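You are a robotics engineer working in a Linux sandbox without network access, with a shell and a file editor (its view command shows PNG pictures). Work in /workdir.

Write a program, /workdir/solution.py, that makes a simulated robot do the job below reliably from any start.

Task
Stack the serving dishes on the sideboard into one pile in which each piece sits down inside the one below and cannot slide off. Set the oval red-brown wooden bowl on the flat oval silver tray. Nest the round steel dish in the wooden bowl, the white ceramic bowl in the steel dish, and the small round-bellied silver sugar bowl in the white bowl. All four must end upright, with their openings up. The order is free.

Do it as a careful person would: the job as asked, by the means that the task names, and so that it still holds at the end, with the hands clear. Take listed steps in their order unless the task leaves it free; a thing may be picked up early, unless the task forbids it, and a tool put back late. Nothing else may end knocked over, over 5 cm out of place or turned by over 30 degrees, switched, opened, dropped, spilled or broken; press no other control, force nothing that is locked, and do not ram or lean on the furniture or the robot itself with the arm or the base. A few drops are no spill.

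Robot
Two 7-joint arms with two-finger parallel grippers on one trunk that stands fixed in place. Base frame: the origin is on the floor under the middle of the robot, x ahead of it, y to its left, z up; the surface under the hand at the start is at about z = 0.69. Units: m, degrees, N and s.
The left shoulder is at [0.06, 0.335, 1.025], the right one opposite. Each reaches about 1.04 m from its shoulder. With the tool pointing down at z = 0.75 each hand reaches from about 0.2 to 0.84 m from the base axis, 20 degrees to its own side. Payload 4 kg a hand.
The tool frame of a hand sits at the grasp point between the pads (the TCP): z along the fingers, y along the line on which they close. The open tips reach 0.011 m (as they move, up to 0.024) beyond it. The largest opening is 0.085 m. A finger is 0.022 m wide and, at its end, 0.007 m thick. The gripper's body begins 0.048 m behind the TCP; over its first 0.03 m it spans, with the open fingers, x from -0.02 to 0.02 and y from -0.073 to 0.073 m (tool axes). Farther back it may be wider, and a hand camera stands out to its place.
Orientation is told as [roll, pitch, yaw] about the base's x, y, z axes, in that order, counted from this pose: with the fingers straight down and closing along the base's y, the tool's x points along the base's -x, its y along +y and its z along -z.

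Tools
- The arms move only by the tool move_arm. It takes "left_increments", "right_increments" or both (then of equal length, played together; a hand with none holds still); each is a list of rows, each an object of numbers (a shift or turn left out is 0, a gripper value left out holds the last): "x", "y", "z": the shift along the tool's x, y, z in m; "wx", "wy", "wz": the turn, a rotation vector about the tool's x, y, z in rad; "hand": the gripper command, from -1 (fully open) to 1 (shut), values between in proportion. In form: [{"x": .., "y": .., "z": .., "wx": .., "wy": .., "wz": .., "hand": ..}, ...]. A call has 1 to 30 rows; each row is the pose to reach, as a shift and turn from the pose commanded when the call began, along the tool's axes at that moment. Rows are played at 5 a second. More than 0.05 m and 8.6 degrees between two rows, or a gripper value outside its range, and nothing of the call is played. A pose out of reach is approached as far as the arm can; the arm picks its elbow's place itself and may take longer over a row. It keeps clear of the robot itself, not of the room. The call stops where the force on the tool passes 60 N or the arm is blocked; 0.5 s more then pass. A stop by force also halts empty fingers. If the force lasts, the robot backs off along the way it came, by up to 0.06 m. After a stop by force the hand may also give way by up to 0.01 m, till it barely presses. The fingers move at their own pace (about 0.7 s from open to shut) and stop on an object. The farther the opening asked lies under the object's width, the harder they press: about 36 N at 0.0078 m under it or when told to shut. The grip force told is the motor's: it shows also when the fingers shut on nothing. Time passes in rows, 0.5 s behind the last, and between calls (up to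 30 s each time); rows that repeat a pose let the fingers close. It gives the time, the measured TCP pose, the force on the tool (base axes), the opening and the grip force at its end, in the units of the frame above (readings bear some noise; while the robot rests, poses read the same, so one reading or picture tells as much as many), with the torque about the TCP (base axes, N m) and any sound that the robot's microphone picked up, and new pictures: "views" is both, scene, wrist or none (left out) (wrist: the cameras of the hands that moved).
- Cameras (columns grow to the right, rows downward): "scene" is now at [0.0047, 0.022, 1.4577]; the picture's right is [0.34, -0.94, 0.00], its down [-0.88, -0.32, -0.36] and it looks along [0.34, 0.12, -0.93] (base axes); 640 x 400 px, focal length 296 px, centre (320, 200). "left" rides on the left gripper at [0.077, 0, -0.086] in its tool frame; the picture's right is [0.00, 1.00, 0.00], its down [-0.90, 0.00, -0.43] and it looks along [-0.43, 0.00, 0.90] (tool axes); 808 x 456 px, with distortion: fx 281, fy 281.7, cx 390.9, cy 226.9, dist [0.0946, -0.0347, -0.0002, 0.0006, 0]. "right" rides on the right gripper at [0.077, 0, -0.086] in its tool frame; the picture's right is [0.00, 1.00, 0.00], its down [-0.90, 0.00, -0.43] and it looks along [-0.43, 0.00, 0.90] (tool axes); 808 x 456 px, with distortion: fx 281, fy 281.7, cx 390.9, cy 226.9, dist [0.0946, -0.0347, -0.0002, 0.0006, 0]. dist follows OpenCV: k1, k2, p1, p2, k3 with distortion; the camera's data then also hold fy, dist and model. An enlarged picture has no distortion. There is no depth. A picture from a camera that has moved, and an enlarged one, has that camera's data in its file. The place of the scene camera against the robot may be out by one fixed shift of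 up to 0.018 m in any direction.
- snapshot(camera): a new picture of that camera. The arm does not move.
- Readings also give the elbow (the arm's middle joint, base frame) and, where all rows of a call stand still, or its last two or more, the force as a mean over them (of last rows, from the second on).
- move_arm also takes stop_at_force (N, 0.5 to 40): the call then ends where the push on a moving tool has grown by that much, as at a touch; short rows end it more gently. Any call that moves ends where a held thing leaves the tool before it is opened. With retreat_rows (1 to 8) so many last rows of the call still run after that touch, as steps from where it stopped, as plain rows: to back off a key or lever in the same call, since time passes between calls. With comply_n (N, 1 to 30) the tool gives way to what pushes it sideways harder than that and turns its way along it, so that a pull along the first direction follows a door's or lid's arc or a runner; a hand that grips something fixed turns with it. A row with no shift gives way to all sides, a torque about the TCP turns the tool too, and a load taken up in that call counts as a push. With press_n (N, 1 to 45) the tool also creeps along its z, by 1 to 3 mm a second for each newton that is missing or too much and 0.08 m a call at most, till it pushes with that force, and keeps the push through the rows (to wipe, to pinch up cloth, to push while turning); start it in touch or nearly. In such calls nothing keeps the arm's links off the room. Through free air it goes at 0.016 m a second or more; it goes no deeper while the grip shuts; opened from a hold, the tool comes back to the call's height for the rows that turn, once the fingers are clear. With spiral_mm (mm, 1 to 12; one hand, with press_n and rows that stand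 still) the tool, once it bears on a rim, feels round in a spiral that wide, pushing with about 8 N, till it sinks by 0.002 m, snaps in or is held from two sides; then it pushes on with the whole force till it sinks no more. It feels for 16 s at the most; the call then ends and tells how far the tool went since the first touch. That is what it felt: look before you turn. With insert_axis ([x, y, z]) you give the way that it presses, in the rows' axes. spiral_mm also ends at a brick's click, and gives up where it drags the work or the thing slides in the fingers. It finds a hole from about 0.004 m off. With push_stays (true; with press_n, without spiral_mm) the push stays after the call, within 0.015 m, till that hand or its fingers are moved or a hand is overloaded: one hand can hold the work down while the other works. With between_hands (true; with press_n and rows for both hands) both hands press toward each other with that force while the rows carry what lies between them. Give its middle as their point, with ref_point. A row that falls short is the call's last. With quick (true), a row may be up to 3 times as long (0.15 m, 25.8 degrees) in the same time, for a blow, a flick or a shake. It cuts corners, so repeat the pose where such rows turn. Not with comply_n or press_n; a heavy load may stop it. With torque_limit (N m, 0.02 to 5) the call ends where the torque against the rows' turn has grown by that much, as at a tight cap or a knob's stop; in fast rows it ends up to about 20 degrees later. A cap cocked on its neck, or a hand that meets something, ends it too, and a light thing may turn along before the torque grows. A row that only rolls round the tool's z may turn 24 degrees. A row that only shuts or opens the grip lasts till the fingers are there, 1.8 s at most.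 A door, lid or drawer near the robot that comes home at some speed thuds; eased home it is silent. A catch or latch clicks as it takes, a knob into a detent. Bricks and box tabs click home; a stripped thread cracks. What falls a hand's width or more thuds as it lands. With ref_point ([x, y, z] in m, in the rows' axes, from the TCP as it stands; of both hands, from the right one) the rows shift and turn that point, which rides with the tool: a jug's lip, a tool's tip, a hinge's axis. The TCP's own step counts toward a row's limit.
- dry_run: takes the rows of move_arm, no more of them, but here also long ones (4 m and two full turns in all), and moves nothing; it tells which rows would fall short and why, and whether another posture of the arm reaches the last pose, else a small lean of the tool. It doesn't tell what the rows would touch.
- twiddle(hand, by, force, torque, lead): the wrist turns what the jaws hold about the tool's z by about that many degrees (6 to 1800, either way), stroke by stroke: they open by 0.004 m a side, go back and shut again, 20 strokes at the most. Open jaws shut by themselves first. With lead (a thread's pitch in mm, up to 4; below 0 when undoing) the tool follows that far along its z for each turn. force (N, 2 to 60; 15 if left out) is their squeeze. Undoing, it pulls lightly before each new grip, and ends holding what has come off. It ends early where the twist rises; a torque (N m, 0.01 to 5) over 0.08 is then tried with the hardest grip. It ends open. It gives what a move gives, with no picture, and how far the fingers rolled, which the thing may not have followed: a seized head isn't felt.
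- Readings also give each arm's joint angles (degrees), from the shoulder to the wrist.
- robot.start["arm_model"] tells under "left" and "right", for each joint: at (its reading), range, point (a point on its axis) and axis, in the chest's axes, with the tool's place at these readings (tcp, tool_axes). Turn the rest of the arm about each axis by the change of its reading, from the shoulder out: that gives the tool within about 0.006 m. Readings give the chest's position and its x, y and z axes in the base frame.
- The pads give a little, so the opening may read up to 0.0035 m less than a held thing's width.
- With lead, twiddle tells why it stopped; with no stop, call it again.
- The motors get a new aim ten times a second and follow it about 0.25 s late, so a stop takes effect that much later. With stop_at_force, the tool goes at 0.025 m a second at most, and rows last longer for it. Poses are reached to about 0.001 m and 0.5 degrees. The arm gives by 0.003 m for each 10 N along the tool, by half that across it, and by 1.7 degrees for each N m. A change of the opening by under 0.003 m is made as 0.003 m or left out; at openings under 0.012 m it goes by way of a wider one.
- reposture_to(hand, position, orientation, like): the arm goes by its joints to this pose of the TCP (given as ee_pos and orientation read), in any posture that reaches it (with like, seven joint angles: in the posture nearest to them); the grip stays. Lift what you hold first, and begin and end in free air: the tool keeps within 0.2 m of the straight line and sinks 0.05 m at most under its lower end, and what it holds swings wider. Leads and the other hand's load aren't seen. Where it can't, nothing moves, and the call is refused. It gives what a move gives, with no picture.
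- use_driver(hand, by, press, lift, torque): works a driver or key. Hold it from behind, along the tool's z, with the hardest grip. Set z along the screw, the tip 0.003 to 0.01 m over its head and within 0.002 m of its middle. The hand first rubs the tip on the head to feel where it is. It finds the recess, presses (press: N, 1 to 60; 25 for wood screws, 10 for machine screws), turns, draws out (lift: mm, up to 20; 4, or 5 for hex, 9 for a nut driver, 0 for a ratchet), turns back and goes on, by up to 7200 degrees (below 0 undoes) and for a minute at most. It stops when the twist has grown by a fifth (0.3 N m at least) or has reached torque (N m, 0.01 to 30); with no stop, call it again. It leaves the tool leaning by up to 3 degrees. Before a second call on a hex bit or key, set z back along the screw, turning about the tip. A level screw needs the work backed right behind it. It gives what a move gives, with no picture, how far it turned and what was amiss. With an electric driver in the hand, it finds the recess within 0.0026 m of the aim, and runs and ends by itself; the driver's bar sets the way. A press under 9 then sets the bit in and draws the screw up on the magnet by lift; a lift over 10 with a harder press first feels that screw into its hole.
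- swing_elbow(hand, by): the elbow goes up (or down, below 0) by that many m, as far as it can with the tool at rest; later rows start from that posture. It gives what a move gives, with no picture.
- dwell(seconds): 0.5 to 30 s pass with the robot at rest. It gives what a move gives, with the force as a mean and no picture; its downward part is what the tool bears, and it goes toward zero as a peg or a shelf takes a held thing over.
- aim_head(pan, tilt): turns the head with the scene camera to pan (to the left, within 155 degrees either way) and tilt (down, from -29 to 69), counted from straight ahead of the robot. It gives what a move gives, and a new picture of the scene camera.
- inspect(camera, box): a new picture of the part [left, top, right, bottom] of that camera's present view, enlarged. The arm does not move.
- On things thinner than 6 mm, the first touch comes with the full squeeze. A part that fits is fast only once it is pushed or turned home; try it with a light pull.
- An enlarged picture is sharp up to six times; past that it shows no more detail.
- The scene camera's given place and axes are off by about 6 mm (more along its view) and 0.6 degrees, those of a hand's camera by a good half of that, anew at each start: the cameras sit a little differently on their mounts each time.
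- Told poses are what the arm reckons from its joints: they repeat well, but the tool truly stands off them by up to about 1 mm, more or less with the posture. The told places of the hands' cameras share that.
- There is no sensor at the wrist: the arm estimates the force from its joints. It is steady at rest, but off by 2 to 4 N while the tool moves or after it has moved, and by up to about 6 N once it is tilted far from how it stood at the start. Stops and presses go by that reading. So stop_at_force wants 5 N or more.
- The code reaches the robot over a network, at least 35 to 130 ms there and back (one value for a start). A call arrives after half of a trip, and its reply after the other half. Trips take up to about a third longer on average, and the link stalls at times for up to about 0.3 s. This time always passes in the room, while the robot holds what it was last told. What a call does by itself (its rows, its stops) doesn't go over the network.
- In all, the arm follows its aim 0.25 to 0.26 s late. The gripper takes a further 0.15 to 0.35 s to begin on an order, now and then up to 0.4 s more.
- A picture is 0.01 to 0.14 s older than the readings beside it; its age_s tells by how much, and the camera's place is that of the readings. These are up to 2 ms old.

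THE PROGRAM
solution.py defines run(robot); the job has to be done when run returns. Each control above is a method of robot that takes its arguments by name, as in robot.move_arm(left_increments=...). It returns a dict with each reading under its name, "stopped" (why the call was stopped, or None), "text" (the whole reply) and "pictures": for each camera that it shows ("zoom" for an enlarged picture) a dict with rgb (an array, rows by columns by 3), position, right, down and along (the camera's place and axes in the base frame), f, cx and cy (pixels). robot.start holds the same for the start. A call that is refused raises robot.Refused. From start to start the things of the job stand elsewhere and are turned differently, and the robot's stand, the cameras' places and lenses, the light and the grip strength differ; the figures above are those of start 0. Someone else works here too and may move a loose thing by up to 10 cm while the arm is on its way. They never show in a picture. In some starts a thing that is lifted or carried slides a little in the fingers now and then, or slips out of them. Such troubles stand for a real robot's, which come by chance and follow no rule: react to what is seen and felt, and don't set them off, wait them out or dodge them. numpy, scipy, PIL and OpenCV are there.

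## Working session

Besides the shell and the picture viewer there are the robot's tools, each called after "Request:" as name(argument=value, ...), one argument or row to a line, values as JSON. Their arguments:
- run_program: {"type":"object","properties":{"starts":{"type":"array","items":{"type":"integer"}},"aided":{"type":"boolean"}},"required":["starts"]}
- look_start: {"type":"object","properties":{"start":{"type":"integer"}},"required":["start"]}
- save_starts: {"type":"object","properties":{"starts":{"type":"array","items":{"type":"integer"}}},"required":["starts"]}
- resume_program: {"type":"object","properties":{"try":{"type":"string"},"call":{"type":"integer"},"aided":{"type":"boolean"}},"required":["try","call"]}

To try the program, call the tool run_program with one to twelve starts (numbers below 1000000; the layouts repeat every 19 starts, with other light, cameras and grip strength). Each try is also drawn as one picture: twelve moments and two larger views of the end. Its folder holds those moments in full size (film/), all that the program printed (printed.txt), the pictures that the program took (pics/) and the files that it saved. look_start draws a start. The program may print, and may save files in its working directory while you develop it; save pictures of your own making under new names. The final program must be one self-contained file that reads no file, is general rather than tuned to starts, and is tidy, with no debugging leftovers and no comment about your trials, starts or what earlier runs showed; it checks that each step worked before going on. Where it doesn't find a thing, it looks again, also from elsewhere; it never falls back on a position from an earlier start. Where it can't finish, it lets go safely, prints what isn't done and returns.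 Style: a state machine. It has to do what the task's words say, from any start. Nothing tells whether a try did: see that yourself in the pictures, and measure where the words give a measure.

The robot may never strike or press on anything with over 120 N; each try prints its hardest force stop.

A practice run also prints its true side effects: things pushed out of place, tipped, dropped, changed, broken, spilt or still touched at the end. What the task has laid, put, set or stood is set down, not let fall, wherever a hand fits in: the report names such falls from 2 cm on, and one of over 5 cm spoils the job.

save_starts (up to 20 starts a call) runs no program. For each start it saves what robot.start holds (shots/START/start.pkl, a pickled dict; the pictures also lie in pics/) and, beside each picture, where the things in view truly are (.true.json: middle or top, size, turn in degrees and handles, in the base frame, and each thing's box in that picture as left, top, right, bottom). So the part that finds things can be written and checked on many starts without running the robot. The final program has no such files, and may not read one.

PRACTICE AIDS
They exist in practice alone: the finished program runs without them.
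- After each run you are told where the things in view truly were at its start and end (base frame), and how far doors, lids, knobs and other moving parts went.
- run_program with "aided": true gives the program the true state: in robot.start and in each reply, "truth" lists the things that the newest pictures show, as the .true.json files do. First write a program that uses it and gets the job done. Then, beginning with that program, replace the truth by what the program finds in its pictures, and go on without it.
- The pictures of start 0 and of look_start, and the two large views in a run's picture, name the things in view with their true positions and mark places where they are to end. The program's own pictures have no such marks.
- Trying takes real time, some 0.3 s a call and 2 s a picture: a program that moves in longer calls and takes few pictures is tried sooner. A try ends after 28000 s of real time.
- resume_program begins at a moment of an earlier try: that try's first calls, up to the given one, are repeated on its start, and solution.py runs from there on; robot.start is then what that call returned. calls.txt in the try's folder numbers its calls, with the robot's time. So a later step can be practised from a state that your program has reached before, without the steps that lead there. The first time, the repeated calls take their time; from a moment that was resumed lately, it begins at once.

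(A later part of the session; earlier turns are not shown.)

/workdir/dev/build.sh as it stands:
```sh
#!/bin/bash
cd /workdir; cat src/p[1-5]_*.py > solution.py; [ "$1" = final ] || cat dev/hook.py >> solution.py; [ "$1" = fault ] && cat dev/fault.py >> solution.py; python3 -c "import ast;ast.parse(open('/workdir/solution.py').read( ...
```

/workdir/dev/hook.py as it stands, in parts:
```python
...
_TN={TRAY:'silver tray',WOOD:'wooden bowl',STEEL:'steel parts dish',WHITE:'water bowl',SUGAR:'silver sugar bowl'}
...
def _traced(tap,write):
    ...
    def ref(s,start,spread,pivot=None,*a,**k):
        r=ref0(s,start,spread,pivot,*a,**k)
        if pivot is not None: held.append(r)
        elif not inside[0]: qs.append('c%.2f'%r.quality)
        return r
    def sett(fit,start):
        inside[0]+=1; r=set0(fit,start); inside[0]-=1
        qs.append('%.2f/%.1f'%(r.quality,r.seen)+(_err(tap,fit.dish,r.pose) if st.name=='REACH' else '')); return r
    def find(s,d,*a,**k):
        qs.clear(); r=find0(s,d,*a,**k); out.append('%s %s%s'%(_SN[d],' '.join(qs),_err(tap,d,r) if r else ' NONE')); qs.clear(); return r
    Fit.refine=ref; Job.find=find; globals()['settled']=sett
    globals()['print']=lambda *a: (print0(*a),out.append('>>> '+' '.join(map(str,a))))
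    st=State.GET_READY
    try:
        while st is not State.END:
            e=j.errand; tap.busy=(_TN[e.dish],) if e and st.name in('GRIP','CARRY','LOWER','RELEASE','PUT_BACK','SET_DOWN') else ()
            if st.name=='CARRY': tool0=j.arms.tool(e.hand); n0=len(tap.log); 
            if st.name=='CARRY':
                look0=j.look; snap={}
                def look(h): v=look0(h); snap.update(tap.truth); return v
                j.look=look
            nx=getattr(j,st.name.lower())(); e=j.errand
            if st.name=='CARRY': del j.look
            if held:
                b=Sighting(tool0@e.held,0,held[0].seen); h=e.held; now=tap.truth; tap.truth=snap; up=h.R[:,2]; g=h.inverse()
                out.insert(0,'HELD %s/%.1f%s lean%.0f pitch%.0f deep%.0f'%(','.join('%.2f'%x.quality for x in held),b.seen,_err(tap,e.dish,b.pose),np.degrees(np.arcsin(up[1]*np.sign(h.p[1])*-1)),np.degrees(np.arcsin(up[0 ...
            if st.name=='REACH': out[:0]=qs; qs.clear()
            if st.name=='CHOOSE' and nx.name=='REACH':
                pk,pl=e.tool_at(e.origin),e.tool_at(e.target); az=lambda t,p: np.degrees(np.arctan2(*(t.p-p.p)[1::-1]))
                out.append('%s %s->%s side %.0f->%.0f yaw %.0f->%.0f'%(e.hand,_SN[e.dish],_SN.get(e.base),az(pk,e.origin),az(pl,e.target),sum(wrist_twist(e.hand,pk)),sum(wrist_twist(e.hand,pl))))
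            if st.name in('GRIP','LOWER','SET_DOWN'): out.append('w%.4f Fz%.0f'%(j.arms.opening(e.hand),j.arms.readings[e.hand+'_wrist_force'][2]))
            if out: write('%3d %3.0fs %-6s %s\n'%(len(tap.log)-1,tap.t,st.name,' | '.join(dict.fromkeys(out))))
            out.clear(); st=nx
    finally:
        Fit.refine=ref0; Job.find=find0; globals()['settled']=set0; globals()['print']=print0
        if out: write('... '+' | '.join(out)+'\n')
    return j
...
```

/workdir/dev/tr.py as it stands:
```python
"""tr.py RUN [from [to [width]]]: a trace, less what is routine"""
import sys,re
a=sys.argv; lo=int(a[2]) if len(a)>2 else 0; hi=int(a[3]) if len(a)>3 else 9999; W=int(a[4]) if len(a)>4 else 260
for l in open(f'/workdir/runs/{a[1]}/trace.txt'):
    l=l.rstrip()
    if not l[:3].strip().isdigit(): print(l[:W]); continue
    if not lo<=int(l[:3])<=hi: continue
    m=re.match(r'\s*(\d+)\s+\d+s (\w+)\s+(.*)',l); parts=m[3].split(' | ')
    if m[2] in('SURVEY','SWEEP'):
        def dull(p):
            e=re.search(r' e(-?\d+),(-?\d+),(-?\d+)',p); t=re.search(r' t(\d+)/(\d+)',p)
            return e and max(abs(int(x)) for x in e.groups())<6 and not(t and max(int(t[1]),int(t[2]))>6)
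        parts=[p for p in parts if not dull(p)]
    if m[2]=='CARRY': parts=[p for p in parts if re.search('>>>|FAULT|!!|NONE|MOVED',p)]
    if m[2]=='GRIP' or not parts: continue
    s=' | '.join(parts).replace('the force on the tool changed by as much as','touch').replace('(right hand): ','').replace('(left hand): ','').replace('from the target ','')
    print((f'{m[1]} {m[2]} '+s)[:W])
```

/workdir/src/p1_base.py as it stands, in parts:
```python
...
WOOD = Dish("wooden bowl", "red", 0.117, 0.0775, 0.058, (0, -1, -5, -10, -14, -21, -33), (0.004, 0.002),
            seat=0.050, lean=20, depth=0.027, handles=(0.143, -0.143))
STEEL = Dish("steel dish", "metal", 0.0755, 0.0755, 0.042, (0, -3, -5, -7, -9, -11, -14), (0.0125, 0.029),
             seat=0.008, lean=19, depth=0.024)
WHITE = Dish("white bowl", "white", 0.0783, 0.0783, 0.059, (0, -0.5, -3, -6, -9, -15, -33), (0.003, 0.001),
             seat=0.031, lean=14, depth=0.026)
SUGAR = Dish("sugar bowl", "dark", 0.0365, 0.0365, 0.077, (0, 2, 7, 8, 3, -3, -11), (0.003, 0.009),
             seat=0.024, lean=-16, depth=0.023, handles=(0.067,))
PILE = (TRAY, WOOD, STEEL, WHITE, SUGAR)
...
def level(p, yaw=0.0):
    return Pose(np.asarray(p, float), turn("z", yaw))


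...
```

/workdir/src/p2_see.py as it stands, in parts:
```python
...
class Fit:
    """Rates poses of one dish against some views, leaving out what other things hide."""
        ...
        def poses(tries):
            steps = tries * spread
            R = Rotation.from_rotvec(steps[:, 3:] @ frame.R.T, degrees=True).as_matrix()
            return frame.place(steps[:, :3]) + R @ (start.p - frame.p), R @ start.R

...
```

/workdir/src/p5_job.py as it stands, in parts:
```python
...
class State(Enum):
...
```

```bash
cd /workdir && cat src/p5_job.py
```

```text
# ---------------------------------------------------------------- the job

LOOKOUTS = [((0.46, 0.16, 1.08), (15, 14, -28)), ((0.30, 0.30, 1.05), (0, -12, 10)),
            ((0.40, 0.55, 1.08), (-15, 8, 50)), ((0.42, 0.36, 1.05), (0, 25, 85)),
            ((0.31, 0.30, 1.09), (0, 20, 180))]  # for the left hand; it rests at the last
ELBOW_OUT = [-45, 26, -80, 87, 24, 88, 148]
SEARCH_AREA = (0.15, -0.9), (0.78, 0.85)
MOST_SETBACKS = 16
LYING = 35  # tilt from which a dish counts as fallen over


def lookout(hand, position, angles):
    side = SIDE[hand]
    return Pose(np.multiply(position, (1, side, 1)), turn("xyz", np.multiply(angles, (side, 1, side))) @ TOOL_DOWN)


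def around(pose, reach):
    return pose.p[:2] - reach, pose.p[:2] + reach


def piled_height(dish):
    return TABLE + TRAY.height + sum(each.seat for each in PILE[:PILE.index(dish) + 1])


def stands_at(pose, height):
    return abs(pose.p[2] - height) < 0.009 and pose.tilt < 10


def nested(dish, pose, base, base_pose):
    """Whether a dish sits upright and all the way down in the one below."""
    along, across, _ = level(base_pose.p, base_pose.yaw).inverse().place(pose.p)
    centred = np.hypot(along / (0.028 if base.oval else 0.02), across / 0.02) < 1
    aligned = not dish.oval or abs(wrapped(pose.yaw - base_pose.yaw, 180)) < 15
    return centred and aligned and stands_at(pose, base_pose.p[2] + dish.seat)


def settled(fit, start):
    """Fit a dish that stands somewhere: level at a usual height, unless another pose fits much better."""
    height = min(TABLE + fit.dish.height, piled_height(fit.dish), key=lambda usual: abs(usual - start.p[2]))
    flat = fit.refine(level([*start.p[:2], height], start.yaw), (0.006, 0.006, 0, 0, 0, 5), rounds=9, count=200)
    if flat.quality > SURE and stands_at(start, TABLE + fit.dish.height):
        return flat
    free = fit.refine(start, (0.006, 0.006, 0.005, 6, 6, 5))
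    return free if free.quality > flat.quality + 0.2 and not stands_at(free.pose, height) else flat


class State(Enum):
    GET_READY = auto()
    SWEEP = auto()
    SURVEY = auto()
    CHOOSE = auto()
    REACH = auto()
    GRIP = auto()
    CARRY = auto()
    LOWER = auto()
    PUT_BACK = auto()
    SET_DOWN = auto()
    RELEASE = auto()
    GIVE_UP = auto()
    END = auto()


@dataclass
class Errand:
    """One dish on its way into its base, or, with no base, to some other place."""
    dish: Dish
    base: Dish
    hand: str
    pinched: Pose  # the dish in the tool's frame, as planned
    origin: Pose
    target: Pose
    hitches: int = 0

    def __post_init__(self):
        self.lodged = self.pinched  # the same after its last slide
        self.held = self.pinched  # the same as last seen

    def tool_at(self, pose):
        return pose @ self.held.inverse()

    @property
    def loose(self):
        """Whether the dish has slid to the fingertips or swung far."""
        planned, now = (each.inverse().place(TIP * UP)[2] for each in (self.pinched, self.held))
        return now > planned + 0.012 or apart(self.held, self.pinched)[1] > 14

    def watch(self, tool, own_view, far_view):
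        """See how the dish lies in the hand: its wall can slide out of the pads and swing about their middle."""
        fit, pads = Fit(self.dish, [own_view.blurred(), far_view]), backed(tool, -0.012)
        best = stay = fit.refine(tool @ self.lodged, (0.001, 0.001, 0.0012, 1.5, 1, 1), pads, rounds=9, count=200)
        for slide in (0.004, 0.01, 0.018) if aside(best.pose, self.origin) > 0.01 else ():
            spread = (0.0015, 0.0015, 0.003, 2 + 400 * slide, 3 + 500 * slide, 1.5)
            slid = fit.refine(backed(tool, -slide) @ self.pinched, spread, pads)
            if slid.quality > max(best.quality, stay.quality + 0.1, FAINT):
                best, self.lodged = slid, tool.inverse() @ slid.pose
        if best.quality > FAINT:
            self.held = tool.inverse() @ best.pose


class Job:
    def __init__(self, robot):
        self.robot, self.arms = robot, Arms(robot)
        self.mounts = {}
        self.poses = {}
        self.clutter = np.full(GRID.shape[:2], LEVELS[-1], np.float32)
        self.front = None
        self.errand = None
        self.close_views = []
        self.bad_picks = []
        self.handled = []
        self.setbacks = 0

    def run(self):
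        state = State.GET_READY
        while state is not State.END:
            state = getattr(self, state.name.lower())()

    def setback(self, what, then, weight=1):
        print(what)
        self.setbacks += weight
        return then

    # ---- moving about

    def room(self, without=None):
        return Room(self.clutter, {dish: pose for dish, pose in self.poses.items() if dish is not without})

    def fly(self, hand, goal):
        return self.arms.move(hand, flight(hand, self.arms.tool(hand), goal, self.room(), self.arms.opening(hand)))

    def straighten(self, hand, yaw=127):
        """Lift the hand to its own side and bring its arm into the posture with the elbow out."""
        goal, joints = lookout(hand, (0.42, 0.3, 1.1), (0, 0, yaw)), np.subtract(ELBOW_OUT, [0] * 6 + [yaw])
        if apart(self.arms.tool(hand), goal)[0] > 0.005:
            self.fly(hand, goal)
        if abs(joints - self.arms.readings[hand + "_joint angles"]).max() > 15:
            try:
                self.arms.call("reposture_to", hand=hand, position=goal.p.tolist(),
                               orientation=[0, 0, SIDE[hand] * yaw], like=joints.tolist())
            except self.robot.Refused:
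                print(f"The {hand} arm keeps its posture.")

    def rest(self):
        """Both hands to their resting lookouts, the lower one first."""
        for hand in sorted(SIDE, key=lambda each: self.arms.tool(each).p[2]):
            goal = lookout(hand, *LOOKOUTS[-1])
            if apart(self.arms.tool(hand), goal)[0] > 0.005:
                self.straighten(hand)
                self.fly(hand, goal)
            if self.arms.opening(hand) < 0.08:
                self.arms.grip(hand, FULL_OPENING)

    def stand_by(self, hand, *work):
        """Post the idle hand as a lookout, well clear of the other hand's poses."""
        reached = [SIDE[hand] * point[1] for tool in work for point in (tool.p, backed(tool, WRIST).p)]
        goal = lookout(hand, (0.31, max(max(reached) + 0.3, 0.3), 1.07), (12, 18, 180))
        if apart(self.arms.tool(hand), goal)[0] > 0.015:
            self.fly(hand, goal)

    # ---- finding the dishes

    def look(self, hand):
        picture = self.robot.snapshot(camera=hand)["pictures"][hand]
        own, far = self.arms.tool(hand), self.arms.tool(other(hand))
        view = View(picture, [own.place(part) for part in finger_parts(self.arms.opening(hand))]
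                    + [far.place(hand_points(self.arms.opening(other(hand))))])
        view.remount(self.mounts.get(hand, np.zeros(6)))
        return view

    def find(self, dish, views, everywhere=False):
        """Where a dish is now, or None. It may stand under the next one of the pile."""
        known, upper = self.poses.get(dish), NEXT.get(dish)
        hiders = [self.poses[each].place(body(each)) for each in PILE[PILE.index(dish) + 1:] if each in self.poses]
        cover = self.poses.get(upper)
        if not (known and cover and stands_at(cover, piled_height(upper))):
            covered = known and cover and aside(known, cover) < 0.05 and cover.p[2] > known.p[2]
            return self.find_bare(Fit(dish, views, hiders), everywhere) or (known if covered else None)
        if upper.a > dish.a:
            # The wider dish hides this one, but can stand so high only on it.
            return known if aside(known, cover) < 0.02 else level(cover.p - upper.seat * UP)
        edge = Fit(dish, views, hiders, "shaded" if dish is TRAY else None)
        under = edge.refine(level([*cover.p[:2], piled_height(dish)], known.yaw), (0.008, 0.008, 0, 0, 0, 5))
        if aside(known, cover) < 0.04:
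            stay = edge.refine(known, (0.001, 0.001, 0, 0, 0, 1))
            if under.quality > max(stay.quality + 0.2, LIKELY):
                return under.pose
            if stay.quality > FAINT:
                return known
        return self.find_bare(Fit(dish, views, hiders), everywhere) or (under.pose if under.quality > LIKELY else None)

    def find_bare(self, fit, everywhere):
        """Where a dish stands in the open, or None. The place where it was last known is tried first."""
        dish, known = fit.dish, self.poses.get(fit.dish)
        best = stay = settled(fit, known) if known else Sighting(None, 0, 0)
        if stay.quality < SURE or stay.seen < 0.5:
            starts = fit.search(TABLE + dish.height, *(SEARCH_AREA if everywhere else around(known, 0.16)))
            if dish not in (TRAY, WOOD) and WOOD in self.poses:
                starts += fit.search(piled_height(dish), *around(self.poses[WOOD], 0.12), keep=1)
            ranked = sorted((settled(fit, start) for start in starts), key=lambda each: -each.support)
            if ranked[0].support > max(stay.support, 0) + 0.3:
                best = ranked[0]
            if dish in self.handled and best.quality < SURE + 0.1:
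                places = fit.search_belly(*around(known, 0.22)) if dish is SUGAR else [each.pose for each in ranked[:2]]
                fallen = max(map(fit.topple, places), key=lambda each: each.support)
                if fallen.support > max(best.support, 0.4) + 0.4 and fallen.pose.tilt > 6:
                    best = fallen
        if best.support > 0.3:
            return fit.face_handle(best.pose) if dish is SUGAR else best.pose
        return known if stay.support > -0.15 else None

    def find_all(self, views, everywhere=False):
        """Bring the dishes' poses up to date, from the top of the pile down. Gives those that weren't found."""
        missing = []
        for dish in reversed(PILE):
            pose = self.find(dish, views, everywhere)
            if pose:
                self.poses[dish] = pose
            else:
                missing.append(dish)
        return missing

    def open_links(self):
        """The dishes that aren't nested yet, each with its base, from the bottom up."""
        return [(dish, base) for base, dish in NEXT.items() if not (
            dish in self.poses and base in self.poses and nested(dish, self.poses[dish], base, self.poses[base]))]

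    # ---- planning an errand

    def seat_in(self, dish, base, yaw):
        """The pose in which a dish sits in its base; a single handle gets some room."""
        return level([*self.poses[base].p[:2], piled_height(dish)], yaw) @ level((-0.06 * sum(dish.handles), 0, 0))

    def hindrance(self, dish, base):
        """The dish that has to be stood on the sideboard before this one can be nested, or None."""
        pose, seat = self.poses[dish], self.seat_in(dish, base, self.poses[base].yaw)
        needed = footprint(dish, pose) | footprint(dish, seat) | footprint(base, self.poses[base])
        for upper in PILE[:PILE.index(dish):-1]:
            if (footprint(upper, self.poses[upper]) & needed).sum() > 8:
                return upper
        if aside(pose, seat) > base.b:
            return dish if pose.tilt > LYING else None
        return dish if self.handled[-2:] == [dish, dish] else None

    def plan_aside(self, dish, near):
        ys = [pose.p[1] for pose in self.poses.values()]
        spot = self.room(dish).free_spot(dish, near, self.front, (min(ys) - 0.4, max(ys)))
        return None if spot is None else self.plan(dish, None, [level(spot, yaw) for yaw in range(0, 360, 15)])

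    def plan_nesting(self, dish, base):
        yaws = self.poses[base].yaw + np.arange(0, 360, 180 if dish.oval else 15)
        return self.plan(dish, base, [self.seat_in(dish, base, yaw) for yaw in yaws])

    def plan(self, dish, base, targets):
        """The best hand, grasp and target that the arm can carry through, or None."""
        pose, room = self.poses[dish], self.room(dish)
        entering, leaving = hand_points(ENTRY_OPENING), hand_points(EXIT_OPENING)
        slants = (0,)
        if pose.tilt > LYING:
            slants = (0, 25, -25, 50, -50)
            entering, leaving = (np.vstack([points, points - 0.06 * UP]) for points in (entering, leaving))
        options = []
        for grasp, awkward in grasps(dish, slants):
            pick, places = pose @ grasp, [target @ grasp for target in targets]
            tight = awkward + 3 * (room.crowding(pick.place(entering))
                                   + room.crowding(np.array([place.place(leaving) for place in places])))
            for hand in SIDE:
                failed = sum(hand == each and apart(pick, bad)[0] < 0.04 for each, bad in self.bad_picks)
                costs = tight + 5 * failed + strain(hand, pick) + [
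                    strain(hand, place) + abs(swing(hand, pick, place)) / 150 for place in places]
                options.append((costs.min(), Errand(dish, base, hand, grasp.inverse(), pose, targets[costs.argmin()])))
        options = sorted((option for option in options if option[0] < 50), key=lambda option: option[0])
        for first in range(0, len(options), 20):
            routed = [(cost, errand, *haul(errand.hand, dish, pose, errand.target, errand.held, room, self.front))
                      for cost, errand in options[first:first + 20]]
            for _, errand, _, route in sorted(routed, key=lambda option: option[0] + option[2]):
                hand, pick, place = errand.hand, errand.tool_at(pose), errand.tool_at(errand.target)
                self.stand_by(other(hand), pick, place)
                self.straighten(hand)
                way_in = flight(hand, self.arms.tool(hand), backed(pick, 0.06), room, ENTRY_OPENING)
                if self.arms.can_reach(hand, [*way_in, pick, pick, *route, backed(place, 0.06), place]):
                    return errand
        return None

    def hitch(self, what):
        """Try once more with the dish in hand, or else put it back."""
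        self.errand.hitches += 1
        return State.CARRY if self.errand.hitches < 4 else self.setback(what, State.PUT_BACK)

    # ---- states

    def get_ready(self):
        for hand in sorted(SIDE, key=lambda each: SIDE[each] * self.arms.tool(each).p[1]):
            self.straighten(hand, 0)
        return State.SWEEP

    def sweep(self):
        """Look from many sides: set the cameras right, find the dishes and map the clutter."""
        views = []
        for hand in SIDE:
            own = []
            for position, angles in LOOKOUTS:
                self.fly(hand, lookout(hand, position, angles))
                own.append(self.look(hand))
            if hand not in self.mounts:
                self.mounts[hand] = mount_error(own, self.arms.tool(hand))
                for view in own:
                    view.remount(self.mounts[hand])
            views += own
        missing = self.find_all(views, everywhere=True)
        if missing:
            again = State.GET_READY if self.setbacks < MOST_SETBACKS else State.GIVE_UP
            return self.setback("Not found: " + ", ".join(dish.name for dish in missing), again, 6)
        self.clutter[:] = LEVELS[-1]
        carve(self.clutter, views, self.poses)
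        if self.front is None:
            self.front = min(pose.p[0] for pose in self.poses.values())
        return State.CHOOSE

    def survey(self):
        """A quick look from the resting places, to check the last step and to see what has moved."""
        self.rest()
        views, self.close_views = self.close_views + [self.look(hand) for hand in SIDE], []
        if self.find_all(views):
            return State.GET_READY
        carve(self.clutter, views, self.poses)
        return State.CHOOSE

    def choose(self):
        links = self.open_links()
        if not links:
            print("The pile is complete.")
            return State.END
        if self.setbacks >= MOST_SETBACKS:
            return State.GIVE_UP
        dish, base = links[0]
        if hindrance := self.hindrance(dish, base):
            dish = hindrance
            self.errand = self.plan_aside(dish, self.poses[dish].p)
        else:
            self.errand = (self.plan_nesting(dish, base)
                           or self.plan_aside(dish, (self.poses[dish].p + self.poses[base].p) / 2))
        if self.errand is None:
            return self.setback(f"No way to move the {dish.name}.", State.GET_READY, 4)
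        if self.errand.base is None:
            return self.setback(f"The {dish.name} has to go to a free spot first.", State.REACH)
        if aside(self.errand.origin, self.errand.target) < 0.05:
            return self.setback(f"The {dish.name} doesn't sit right.", State.REACH)
        return State.REACH

    def reach(self):
        """Bring the open fingers over the rim, with a look at the dish before and after the way down."""
        errand = self.errand
        dish, hand = errand.dish, errand.hand

        def still_there():
            sighting = settled(Fit(dish, [self.look(hand)]), errand.origin)
            shift, angle = apart(sighting.pose, errand.origin)
            return sighting.pose if sighting.quality > LIKELY and shift < 0.012 and angle < 12 else None

        self.arms.grip(hand, ENTRY_OPENING)
        if not self.fly(hand, backed(errand.tool_at(errand.origin), 0.06)):
            self.bad_picks.append((hand, errand.tool_at(errand.origin)))
            return self.setback(f"The hand didn't get to the {dish.name}.", State.SURVEY)
        pose = still_there()
        if not pose:
            return self.setback(f"The {dish.name} isn't where it was.", State.SURVEY)
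        if aside(pose, errand.origin) > 0.005:
            errand.origin = self.poses[dish] = pose
        pick = errand.tool_at(errand.origin)
        if not self.arms.move(hand, [backed(pick, 0.04), pick], 0.006, guard=9):
            self.bad_picks.append((hand, pick))
            return self.setback(f"The fingers met something at the {dish.name}.", State.RELEASE)
        if not still_there():
            return self.setback(f"The {dish.name} isn't between the fingers.", State.RELEASE)
        return State.GRIP

    def grip(self):
        dish, hand = self.errand.dish, self.errand.hand
        self.handled.append(dish)
        self.arms.grip(hand, 0)
        if not self.arms.holding(hand):
            return self.setback(f"The fingers missed the {dish.name}.", State.RELEASE)
        self.arms.move(hand, [self.arms.tool(hand).shifted(0.025 * UP)], 0.012)
        return State.CARRY

    def carry(self):
        """Look at the dish in the hand and at its base, then go one stretch of the way."""
        errand = self.errand
        dish, base, hand = errand.dish, errand.base, errand.hand
        tool = self.arms.tool(hand)
        self.poses[dish] = tool @ errand.held
        if not self.arms.holding(hand):
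            return self.setback(f"The {dish.name} slipped out.", State.RELEASE)
        views = [self.look(hand), self.look(other(hand))]
        errand.watch(tool, *views)
        pose = self.poses[dish] = tool @ errand.held
        room = self.room(dish)
        if (errand.loose or errand.hitches) and room.is_free(dish, pose) and pose.p[0] > self.front - 0.02:
            return self.setback(f"The {dish.name} needs a new grip.", State.SET_DOWN)
        base_pose = base and self.find(base, views)
        if base_pose and aside(base_pose, self.poses[base]) > 0.008:
            spin = wrapped(base_pose.yaw - self.poses[base].yaw, 180) if dish.oval else 0
            self.poses[base] = base_pose
            errand.target, room = self.seat_in(dish, base, errand.target.yaw + spin), self.room(dish)
        route = haul(hand, dish, pose, errand.target, errand.held, room, self.front)[1]
        if aside(pose, errand.target) < 0.015 and apart(tool, route[-1])[1] < 10:
            return State.LOWER if base_pose or not base else self.hitch(f"The {base.name} isn't to be seen.")
        gone = np.cumsum([apart(first, last)[0] for first, last in zip([tool, *route], route)])
        leg = route if gone[-1] < 0.3 else route[:np.searchsorted(gone, min(0.3, gone[-1] - 0.2)) + 1]
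        if not self.arms.move(hand, leg, 0.028, guard=12 if errand.loose else None) and self.arms.holding(hand):
            return self.hitch(f"The {dish.name} can't be carried on.")
        return State.CARRY

    def lower(self):
        errand = self.errand
        hand, place = errand.hand, errand.tool_at(errand.target)
        above = place.shifted((self.arms.tool(hand).p[2] - place.p[2]) * UP)
        self.arms.move(hand, [above, place.shifted(-0.002 * UP)], 0.005, guard=7)
        self.poses[errand.dish] = self.arms.tool(hand) @ errand.held
        if self.arms.holding(hand) and self.arms.tool(hand).p[2] - place.p[2] > 0.011:
            self.arms.move(hand, [above], 0.015)
            return self.hitch(f"The {errand.dish.name} doesn't go down.")
        return State.RELEASE

    def put_back(self):
        """Take the dish back to where it stood, unless that is what has failed."""
        errand = self.errand
        self.bad_picks.append((errand.hand, errand.tool_at(errand.origin)))
        if errand.target is errand.origin:
            return State.SET_DOWN
        errand.base, errand.target, errand.hitches = None, errand.origin, 0
        return State.CARRY

    def set_down(self):
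        """Lower the dish, as it hangs, onto what is under it."""
        errand = self.errand
        dish, hand = errand.dish, errand.hand
        tool, pose = self.arms.tool(hand), self.poses[dish]
        standing = self.poses[dish] = level([*pose.p[:2], TABLE + dish.height], pose.yaw)
        drop = backed(tool, -TIP).p[2] - backed(errand.tool_at(standing), -TIP).p[2]
        self.arms.move(hand, [tool.shifted(-drop * UP)], 0.005, guard=7)
        return State.RELEASE

    def release(self):
        """Loosen the grip so that the dish settles between the pads, then open it and back away."""
        hand = self.errand.hand
        width = self.arms.opening(hand)
        if self.arms.squeezing(hand):
            self.arms.grip(hand, width + 0.005)
            self.arms.grip(hand, max(EXIT_OPENING, width + 0.012))
        elif width < EXIT_OPENING - 0.002:
            self.arms.grip(hand, EXIT_OPENING)
        self.arms.move(hand, [backed(self.arms.tool(hand), 0.08)], 0.015, guard=12)
        self.close_views = [self.look(hand), self.look(other(hand))]
        return State.SURVEY

    def give_up(self):
        self.rest()
        for dish, base in self.open_links():
            print(f"Not done: the {dish.name} doesn't sit in the {base.name}.")
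        return State.END


def run(robot):
    Job(robot).run()
```

```bash
cd /workdir && python3 - <<'E'
s=open('dev/hook.py').read()
s=s.replace("""    st=State.GET_READY
    try:""","""    st=State.GET_READY
    if tap.t>5:
        j.handled=[WOOD,STEEL,WHITE,SUGAR]; c=tap.truth.get(_TN[SUGAR]); j.front=0.36
        if c: j.poses[SUGAR]=level([c['centre'][0]+0.02,c['centre'][1]-0.02,0.8])
        find1=j.find_bare
        def fb(fit,ev):
            if fit.dish not in j.poses:
                h=j.handled; j.handled=[]
                try: return find1(fit,ev)
                finally: j.handled=h
            return find1(fit,ev)
        j.find_bare=fb
    try:""")
open('dev/hook.py','w').write(s)
E
dev/build.sh; for r in 020_start40 020_start41 020_start43; do echo == $r; python3 dev/tr.py $r 200 300 200 | head -30; done; ls runs | tail -12
```

```text
1350 solution.py
== 020_start40
205 SURVEY white 1.56/3.7 e1,-1,1 t8/9 | steel 1.37/2.3 e1,-3,-1 t0/11
208 CHOOSE left white->steel side -89->-90 yaw 1->-0
213 REACH 1.74/0.9 e-1,1,1 t8/9 | 1.66/0.8 e0,1,1 t8/9
221 LOWER !!@221  row 16 touch  | w0.0053 Fz-0
236 CHOOSE left sugar->white side 165->165 yaw 75->75
241 REACH 1.43/0.9 e-1,1,-1 y4 | 1.32/0.7 e-1,2,-1 y4
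249 CARRY FAULT sugar let go 0.153 at [0.352 0.37  0.885] -> [0.366, 0.445, 0.724] tilt 60
249 CARRY >>> The sugar bowl slipped out.
261 SURVEY sugar 0.03/3.0 0.55/3.5 0.50/3.2 0.51/3.3 0.66/2.5 NONE
287 SWEEP sugar 0.15/4.7 0.62/4.5 0.61/4.4 0.47/6.5 0.31/4.1 NONE | >>> Not found: sugar bowl
== 020_start41
207 SURVEY white 1.25/3.9 e-2,1,8 t2/12 | steel 1.00/1.7 0.88/2.0 0.56/2.4 0.56/1.7 0.98/1.7 e-5,-14,-1 t0/19
210 CHOOSE >>> The white bowl doesn't sit right. | right white->steel side -101->-96 yaw -191->-186
215 REACH 1.61/0.9 e-1,1,-1 t12/12 | 1.54/0.8 e-1,1,-1 t12/12
223 LOWER w0.0056 Fz2
239 CHOOSE left sugar->white side -144->-140 yaw 126->130
244 REACH 1.24/0.9 e1,-1,-1 y1 | 1.19/0.7 e0,0,-1 y1
255 CARRY FAULT sugar let go 0.068 at [0.364 0.191 0.885] -> [0.394, 0.148, 0.771] tilt 55
255 CARRY >>> The sugar bowl slipped out.
266 SURVEY sugar 0.31/3.3 0.65/3.6 0.48/3.9 0.56/3.7 0.63/3.5 NONE | steel  e-1,-6,2 t0/1
291 SWEEP sugar 0.01/5.6 0.55/4.4 0.50/2.7 0.55/2.7 0.28/6.2 NONE | steel  e-1,-6,2 t0/1 | >>> Not found: sugar bowl
== 020_start43
203 CHOOSE left white->steel side -76->-78 yaw 14->12
208 REACH 1.73/0.9 e3,0,0 | 1.70/0.8 e3,0,0
216 LOWER w0.0026 Fz-2
231 CHOOSE left sugar->white side 147->147 yaw 57->57
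236 REACH 1.47/0.9 e3,1,-1 y2 | 1.30/0.7 e2,2,-1 y2
247 CARRY FAULT sugar let go 0.039 at [0.425 0.164 0.885] -> [0.426, 0.15, 0.767] tilt 59
247 CARRY >>> The sugar bowl slipped out.
259 SURVEY sugar 0.11/3.8 0.54/3.8 0.58/3.6 0.50/3.4 0.48/3.7 NONE
285 SWEEP sugar 0.13/6.2 0.56/4.2 0.61/2.6 0.54/4.1 0.34/6.0 NONE | >>> Not found: sugar bowl
019_start50
019_start51
019_start52
019_start53
019_start54
019_start55
020_start39
020_start40
020_start41
020_start43
020_start44
020_start45
```

Request:
resume_program(
  try="020_start40",
  call=261,
  aided=true,
)

```text
start 40: the program crashed; ended at 632 s after 26 calls; force stops 0; side effects: sugar bowl tipped; picture: runs/021_start40/film.png
truly, at the start (base frame, m): wooden bowl middle [0.334, -0.183, 0.719], turned -88.0 degrees; silver tray middle [0.364, 0.237, 0.695], turned -85.0 degrees; steel parts dish middle [0.358, -0.51, 0.711], turned -58.0 degrees; wooden bowl top [0.334, -0.183, 0.698], turned -88.0 degrees; water bowl middle [0.606, -0.483, 0.719], turned -140.0 degrees; parts dish top [0.358, -0.51, 0.704], turned -58.0 degrees; silver sugar bowl middle [0.365, 0.482, 0.729], turned 11.0 degrees; water bowl top [0.606, -0.483, 0.695], turned -140.0 degrees; top left small parts cabinet drawer middle [0.559, -0.675, 0.938], slid to 0.0 (shut 0.0, open 0.125); second left small parts cabinet drawer middle [0.559, -0.675, 0.865], slid to 0.0 (shut 0.0, open 0.125); top second small parts cabinet drawer middle [0.559, -0.772, 0.938], slid to 0.0 (shut 0.0, open 0.125); third left small parts cabinet drawer middle [0.559, -0.675, 0.792], slid to 0.0 (shut 0.0, open 0.125); second second small parts cabinet drawer middle [0.559, -0.772, 0.865], slid to 0.0 (shut 0.0, open 0.125);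 bottom left small parts cabinet drawer middle [0.559, -0.675, 0.719], slid to 0.0 (shut 0.0, open 0.125); third second small parts cabinet drawer middle [0.559, -0.772, 0.792], slid to 0.0 (shut 0.0, open 0.125); sealed napkin carton middle [0.538, 0.085, 0.764], turned -87.0 degrees
truly, at the end (base frame, m): wooden bowl middle [0.37, 0.245, 0.722], turned 92.0 degrees; silver tray middle [0.364, 0.236, 0.695], turned -85.0 degrees; steel parts dish middle [0.369, 0.242, 0.738], turned -27.0 degrees; wooden bowl top [0.37, 0.245, 0.701], turned 92.0 degrees; water bowl middle [0.37, 0.238, 0.763], turned -97.0 degrees; parts dish top [0.369, 0.242, 0.731], turned -27.0 degrees; silver sugar bowl middle [0.366, 0.445, 0.724], turned 31.0 degrees; water bowl top [0.37, 0.239, 0.739], turned -97.0 degrees; loudspeaker middle [0.549, 0.364, 0.825], turned -93.0 degrees; speaker volume knob middle [0.455, 0.399, 0.736], turned to 0.0 degrees (shut 0.0, open 270.0); pepper shaker middle [0.552, -0.331, 0.734], turned -90.0 degrees; salt shaker middle [0.564, -0.281, 0.734], turned -90.0 degrees
truly, parts that move: top left small parts cabinet drawer slides from 0 (shut) to 125 (open) mm: 0 at the start, 0 to 0 on the way, 0 at the end; second left small parts cabinet drawer slides from 0 (shut) to 125 (open) mm: 0 at the start, 0 to 0 on the way, 0 at the end; top second small parts cabinet drawer slides from 0 (shut) to 125 (open) mm: 0 at the start, 0 to 0 on the way, 0 at the end; third left small parts cabinet drawer slides from 0 (shut) to 125 (open) mm: 0 at the start, 0 to 0 on the way, 0 at the end; second second small parts cabinet drawer slides from 0 (shut) to 125 (open) mm: 0 at the start, 0 to 0 on the way, 0 at the end; bottom left small parts cabinet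 drawer slides from 0 (shut) to 125 (open) mm: 0 at the start, 0 to 0 on the way, 0 at the end; third second small parts cabinet drawer slides from 0 (shut) to 125 (open) mm: 0 at the start, 0 to 0 on the way, 0 at the end; speaker volume knob turns from 0 (shut) to 270 (open) degrees: 0 at the start, 0 to 0 on the way, 0 at the end
Not found: steel dish, wooden bowl, silver tray
Traceback (most recent call last):
  File "solution.py", line 1349, in run
    try: _traced(tap,lambda s:(f.write(s),f.flush()))
         ~~~~~~~^^^^^^^^^^^^^^^^^^^^^^^^^^^^^^^^^^^^^
  File "solution.py", line 1333, in _traced
    b=Sighting(tool0@e.held,0,held[0].seen); h=e.held; now=tap.truth; tap.truth=snap; up=h.R[:,2]; g=h.inverse()
               ^^^^^
UnboundLocalError: cannot access local variable 'tool0' where it is not associated with a value
```

```bash
cd /workdir && python3 - <<'E'
s=open('dev/hook.py').read()
a=s.index("    if tap.t>5:"); b=s.index("    try:\n        while st")
s=s[:a]+"""    if tap.t>5:
        j.handled=[WOOD,STEEL,WHITE,SUGAR]; j.front=0.33
        for d in PILE:
            c=tap.truth.get(_TN[d])
            if c: j.poses[d]=level(np.add(c['centre'],(0,0,d.height/2)),c['yaw'])
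        j.poses[SUGAR]=level([*(j.poses.get(SUGAR) or j.poses[WHITE]).p[:2]+(0.02,-0.02),0.85])
        out.append('seeded %d'%len(j.poses))
"""+s[b:]
s=s.replace("if pivot is not None: held.append(r)\n        elif not inside[0]:","if inside[0]: pass\n        elif pivot is not None: held.append(r)\n        else:")
s=s.replace("    def find(s,d,*a,**k):","""    top0=Fit.topple
    def top(s,up):
        inside[0]+=1; r=top0(s,up); inside[0]-=1
        qs.append('T%.2f/%.1f'%(r.quality,r.seen)); return r
    Fit.topple=top
    def find(s,d,*a,**k):""")
s=s.replace("Fit.refine=ref0;","Fit.refine=ref0; Fit.topple=top0;")
open('dev/hook.py','w').write(s)
E
dev/build.sh; cat runs/021_start40/trace.txt
```

```text
1352 solution.py
... sugar -0.06/5.0 0.62/4.5 0.62/4.4 0.45/6.6 c1.09 c0.49 c0.53 c0.44 c0.45 c0.47 e2,3,8 t61/60 y-156 | white 0.89/6.2 0.70/6.4 0.42/3.5 e5,3,-44 t0/2 | steel 0.63/4.2 0.56/6.4 0.56/3.3 NONE | wood 0.68/5.0 0.49/3.7 0.38/4.1 NONE | tray 0.68/6.8 0.75/3.5 0.64/4.7 NONE | >>> Not found: steel dish, wooden bowl, silver tray
```

Request:
resume_program(
  try="020_start40",
  call=261,
  aided=true,
)

```text
start 40: the program ran to its end; ended at 1110 s after 214 calls; force stops 0; side effects: none; picture: runs/022_start40/film.png
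truly, at the start (base frame, m): wooden bowl middle [0.334, -0.183, 0.719], turned -88.0 degrees; silver tray middle [0.364, 0.237, 0.695], turned -85.0 degrees; steel parts dish middle [0.358, -0.51, 0.711], turned -58.0 degrees; wooden bowl top [0.334, -0.183, 0.698], turned -88.0 degrees; water bowl middle [0.606, -0.483, 0.719], turned -140.0 degrees; parts dish top [0.358, -0.51, 0.704], turned -58.0 degrees; silver sugar bowl middle [0.365, 0.482, 0.729], turned 11.0 degrees; water bowl top [0.606, -0.483, 0.695], turned -140.0 degrees; top left small parts cabinet drawer middle [0.559, -0.675, 0.938], slid to 0.0 (shut 0.0, open 0.125); second left small parts cabinet drawer middle [0.559, -0.675, 0.865], slid to 0.0 (shut 0.0, open 0.125); top second small parts cabinet drawer middle [0.559, -0.772, 0.938], slid to 0.0 (shut 0.0, open 0.125); third left small parts cabinet drawer middle [0.559, -0.675, 0.792], slid to 0.0 (shut 0.0, open 0.125); second second small parts cabinet drawer middle [0.559, -0.772, 0.865], slid to 0.0 (shut 0.0, open 0.125); bottom left small parts cabinet drawer middle [0.559, -0.675, 0.719], slid to 0.0 (shut 0.0, open 0.125); third second small parts cabinet drawer middle [0.559, -0.772, 0.792], slid to 0.0 (shut 0.0, open 0.125); sealed napkin carton middle [0.538, 0.085, 0.764], turned -87.0 degrees
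truly, at the end (base frame, m): wooden bowl middle [0.37, 0.245, 0.722], turned 92.0 degrees; silver tray middle [0.364, 0.236, 0.695], turned -85.0 degrees; steel parts dish middle [0.369, 0.242, 0.738], turned -27.0 degrees; wooden bowl top [0.37, 0.245, 0.701], turned 92.0 degrees; water bowl middle [0.37, 0.239, 0.763], turned -97.0 degrees; parts dish top [0.369, 0.242, 0.731], turned -27.0 degrees; silver sugar bowl middle [0.375, 0.245, 0.778], turned 40.0 degrees; water bowl top [0.37, 0.239, 0.739], turned -97.0 degrees; loudspeaker middle [0.549, 0.364, 0.825], turned -93.0 degrees; speaker volume knob middle [0.455, 0.399, 0.736], turned to 0.0 degrees (shut 0.0, open 270.0); pepper shaker middle [0.552, -0.331, 0.734], turned -90.0 degrees; salt shaker middle [0.564, -0.281, 0.734], turned -90.0 degrees
truly, parts that move: top left small parts cabinet drawer slides from 0 (shut) to 125 (open) mm: 0 at the start, 0 to 0 on the way, 0 at the end; second left small parts cabinet drawer slides from 0 (shut) to 125 (open) mm: 0 at the start, 0 to 0 on the way, 0 at the end; top second small parts cabinet drawer slides from 0 (shut) to 125 (open) mm: 0 at the start, 0 to 0 on the way, 0 at the end; third left small parts cabinet drawer slides from 0 (shut) to 125 (open) mm: 0 at the start, 0 to 0 on the way, 0 at the end; second second small parts cabinet drawer slides from 0 (shut) to 125 (open) mm: 0 at the start, 0 to 0 on the way, 0 at the end; bottom left small parts cabinet drawer slides from 0 (shut) to 125 (open) mm: 0 at the start, 0 to 0 on the way, 0 at the end; third second small parts cabinet drawer slides from 0 (shut) to 125 (open) mm: 0 at the start, 0 to 0 on the way, 0 at the end; speaker volume knob turns from 0 (shut) to 270 (open) degrees: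 0 at the start, 0 to 0 on the way, 0 at the end
The sugar bowl has to go to a free spot first.
The sugar bowl has to go to a free spot first.
The fingers met something at the sugar bowl.
The sugar bowl has to go to a free spot first.
The fingers met something at the sugar bowl.
The sugar bowl has to go to a free spot first.
The sugar bowl needs a new grip.
The sugar bowl has to go to a free spot first.
The sugar bowl isn't where it was.
The sugar bowl has to go to a free spot first.
The sugar bowl isn't where it was.
The pile is complete.
```

```bash
cd /workdir && cat runs/022_start40/trace.txt | cut -c1-260
```

```text
  6 599s GET_READY seeded 5
 26 632s SWEEP  sugar -0.05/5.0 0.61/4.5 0.60/4.4 0.46/6.6 0.30/4.2 T1.06/5.0 T0.50/5.8 T0.53/6.2 T0.60/6.5 T0.46/6.7 T0.50/5.6 e2,4,7 t61/60 y-155 | white 1.47/5.6 e0,-1,-3 t0/2 | steel  e0,0,0 t0/6 | wood c0.69 c0.69 e0,0,0 y0 | tray c1.02 c0.99 e0,0,0
 30 671s CHOOSE >>> The sugar bowl has to go to a free spot first. | left sugar->None side 178->165 yaw 76->75
 35 681s REACH  2.11/0.9 e1,5,9 t60/60 y-157 | 1.95/0.8 e2,4,8 t59/60 y-155
 37 685s GRIP   w0.0096 Fz-2
 40 689s CARRY  HELD 1.17/1.3 e3,1,8 t60/61 y-153 lean16 pitch0 deep20
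 42 689s CARRY  HELD 1.00,1.10,1.10,0.85/1.0 e0,1,0 t2/2 y-174 lean14 pitch-0 deep20
 43 696s LOWER  !!@43  row 22 (left hand): the force on the tool changed by as much as  | w0.0096 Fz1
 56 722s SURVEY sugar 1.14/2.7 e-2,-1,-1 y3 | white 1.49/2.4 e0,-1,-3 t0/2 | steel  e0,0,0 t0/6 | wood c0.71 c0.73 e0,0,0 y0 | tray c0.99 c0.97 e0,0,0
 59 730s CHOOSE left sugar->white side -168->-172 yaw 102->98
 64 739s REACH  1.33/0.9 e-1,-1,-1 y3 | 1.20/0.7 e-3,0,-1 y3
 66 743s GRIP   w0.0100 Fz-2
 69 748s CARRY  HELD 0.85/1.1 e1,1,-1 t2/1 y3 lean15 pitch-1 deep22 | white 1.34/1.0 e1,7,-3 t0/2
 71 748s CARRY  HELD 1.05,1.00,1.03,0.82/1.1 e-1,2,0 t1/2 y2 lean16 pitch-0 deep23 | white 1.43/1.5 e-1,0,-3 t0/2
 72 755s LOWER  !!@72  row 24 (left hand): the force on the tool changed by as much as  | w0.0100 Fz1
 84 776s SURVEY sugar 0.77/3.4 0.53/3.3 0.51/3.5 0.51/3.3 0.77/3.4 T1.19/3.4 T0.89/3.5 T0.66/3.1 T0.62/3.7 T1.20/3.4 T0.62/2.7 e-3,3,-4 t25/1 y-8 | white 1.27/3.3 e0,1,-3 t0/1 | steel  e0,1,0 t0/5 | wood c0.75 c0.72 e0,0,0 y0 | tray c1.06 c1.02 e0,0,0
 87 797s CHOOSE >>> The sugar bowl has to go to a free spot first. | left sugar->None side 99->105 yaw 9->15
 91 810s REACH  1.56/0.9 e-4,3,-8 t22/1 y-9 | !!@91  row 16 (left hand): the force on the tool changed by as much as  | >>> The fingers met something at the sugar bowl.
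103 836s SURVEY sugar 1.12/3.4 e-4,1,-4 t24/1 y19 | white 1.24/3.3 e1,1,-3 t0/1 | steel  e0,0,0 t0/5 | wood c0.71 c0.72 e0,0,0 y0 | tray c1.05 c0.95 e0,0,0
106 846s CHOOSE >>> The sugar bowl has to go to a free spot first. | right sugar->None side 111->105 yaw 22->15
111 861s REACH  1.62/0.9 e2,1,-10 t16/1 y18 | !!@111  row 17 (right hand): the force on the tool changed by as much as | >>> The fingers met something at the sugar bowl.
123 887s SURVEY sugar 1.18/3.4 e-2,1,-3 t22/1 y3 | white 1.32/3.3 e2,0,-3 t0/1 | steel  e0,0,0 t0/5 | wood c0.71 c0.72 e0,0,0 y0 | tray c1.08 c0.94 e0,0,0
126 896s CHOOSE >>> The sugar bowl has to go to a free spot first. | left sugar->None side -169->-165 yaw 101->105
131 906s REACH  1.45/0.9 e-3,4,0 t24/1 y3 | 1.19/0.8 e-2,4,1 t25/1 y2
133 909s GRIP   w0.0096 Fz-3
136 913s CARRY  HELD 1.27/1.2 e2,4,5 t26/17 y18 lean11 pitch1 deep21
139 924s CARRY  HELD 0.46,0.71,0.84,0.65/1.1 e2,-5,-4 t28/17 y20 lean11 pitch-27 deep12
141 924s CARRY  HELD 0.93,1.82,1.84,1.63/0.8 e2,9,-3 t21/11 y20 lean19 pitch-8 deep9 | >>> The sugar bowl needs a new grip.
142 927s SET_DOWN w0.0096 Fz-0
156 953s SURVEY sugar 1.16/3.0 e2,0,-1 y-0 | white 1.36/2.5 e0,0,-3 t0/1 | steel  e0,0,0 t0/5 | wood c0.67 c0.66 e0,0,0 y0 | tray c1.05 c0.92 e0,0,0
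159 963s CHOOSE right sugar->white side 110->113 yaw 20->23
164 976s REACH  1.42/0.8 e2,0,-1 y-0 | 1.37/0.7 e1,1,-1 y-0
166 980s GRIP   w0.0100 Fz-3
169 984s CARRY  HELD 0.94/1.1 e1,-1,-1 t1/1 y-0 lean16 pitch-1 deep22 | white 1.18/1.8 e-2,-2,-3 t0/1
171 984s CARRY  HELD 1.03,1.04,0.98,1.00/1.1 e1,-1,0 t0/2 y-1 lean16 pitch-1 deep23 | white 1.52/1.3 e1,-1,-3 t0/1
172 991s LOWER  !!@172  row 24 (right hand): the force on the tool changed by as much as | w0.0100 Fz0
186 1020s SURVEY sugar 0.82/3.2 0.39/3.3 0.31/3.8 0.35/3.2 0.86/3.1 T1.30/3.3 T0.82/2.9 T0.76/3.1 T1.25/3.3 T0.81/2.6 T0.82/3.5 e2,1,1 t13/0 y2 | white 1.28/3.2 e3,-1,-3 | steel  e0,0,0 t0/4 | wood c0.76 c0.72 e0,0,0 y0 | tray c1.04 c1.00 e0,0,0
189 1044s CHOOSE >>> The sugar bowl has to go to a free spot first. | right sugar->None side -19->-15 yaw -109->-105
192 1050s REACH  1.24/0.8 e-3,-2,-3 y2 | >>> The sugar bowl isn't where it was.
200 1069s SURVEY sugar 0.88/1.5 0.69/1.5 0.66/1.5 0.55/1.7 0.88/1.5 T1.14/1.6 T0.95/1.3 T0.91/1.6 T1.15/1.6 T0.98/1.8 T0.94/1.0 e2,1,1 t13/0 y2 | white 1.32/1.5 e2,0,-3 | steel  e0,0,0 t0/4 | wood c0.70 c0.70 e0,0,0 y0 | tray c1.04 c0.88 e0,0,0
203 1085s CHOOSE >>> The sugar bowl has to go to a free spot first. | right sugar->None side -19->-15 yaw -109->-105
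206 1092s REACH  1.34/0.8 e-1,-2,-3 y2 | >>> The sugar bowl isn't where it was.
214 1110s SURVEY sugar 0.88/1.5 0.71/1.5 0.67/1.5 0.67/1.5 0.89/1.5 T1.30/1.6 T0.99/1.3 T0.94/1.0 T0.94/1.8 T0.92/1.7 T0.88/0.8 e-4,2,-6 t7/0 y-5 | white c1.35 c1.34 e2,0,-3 | steel  e0,0,0 t0/4 | wood c0.74 c0.73 e0,0,0 y0 | tray c1.07 c0.88 e0,0,0
214 1110s CHOOSE >>> The pile is complete.
```

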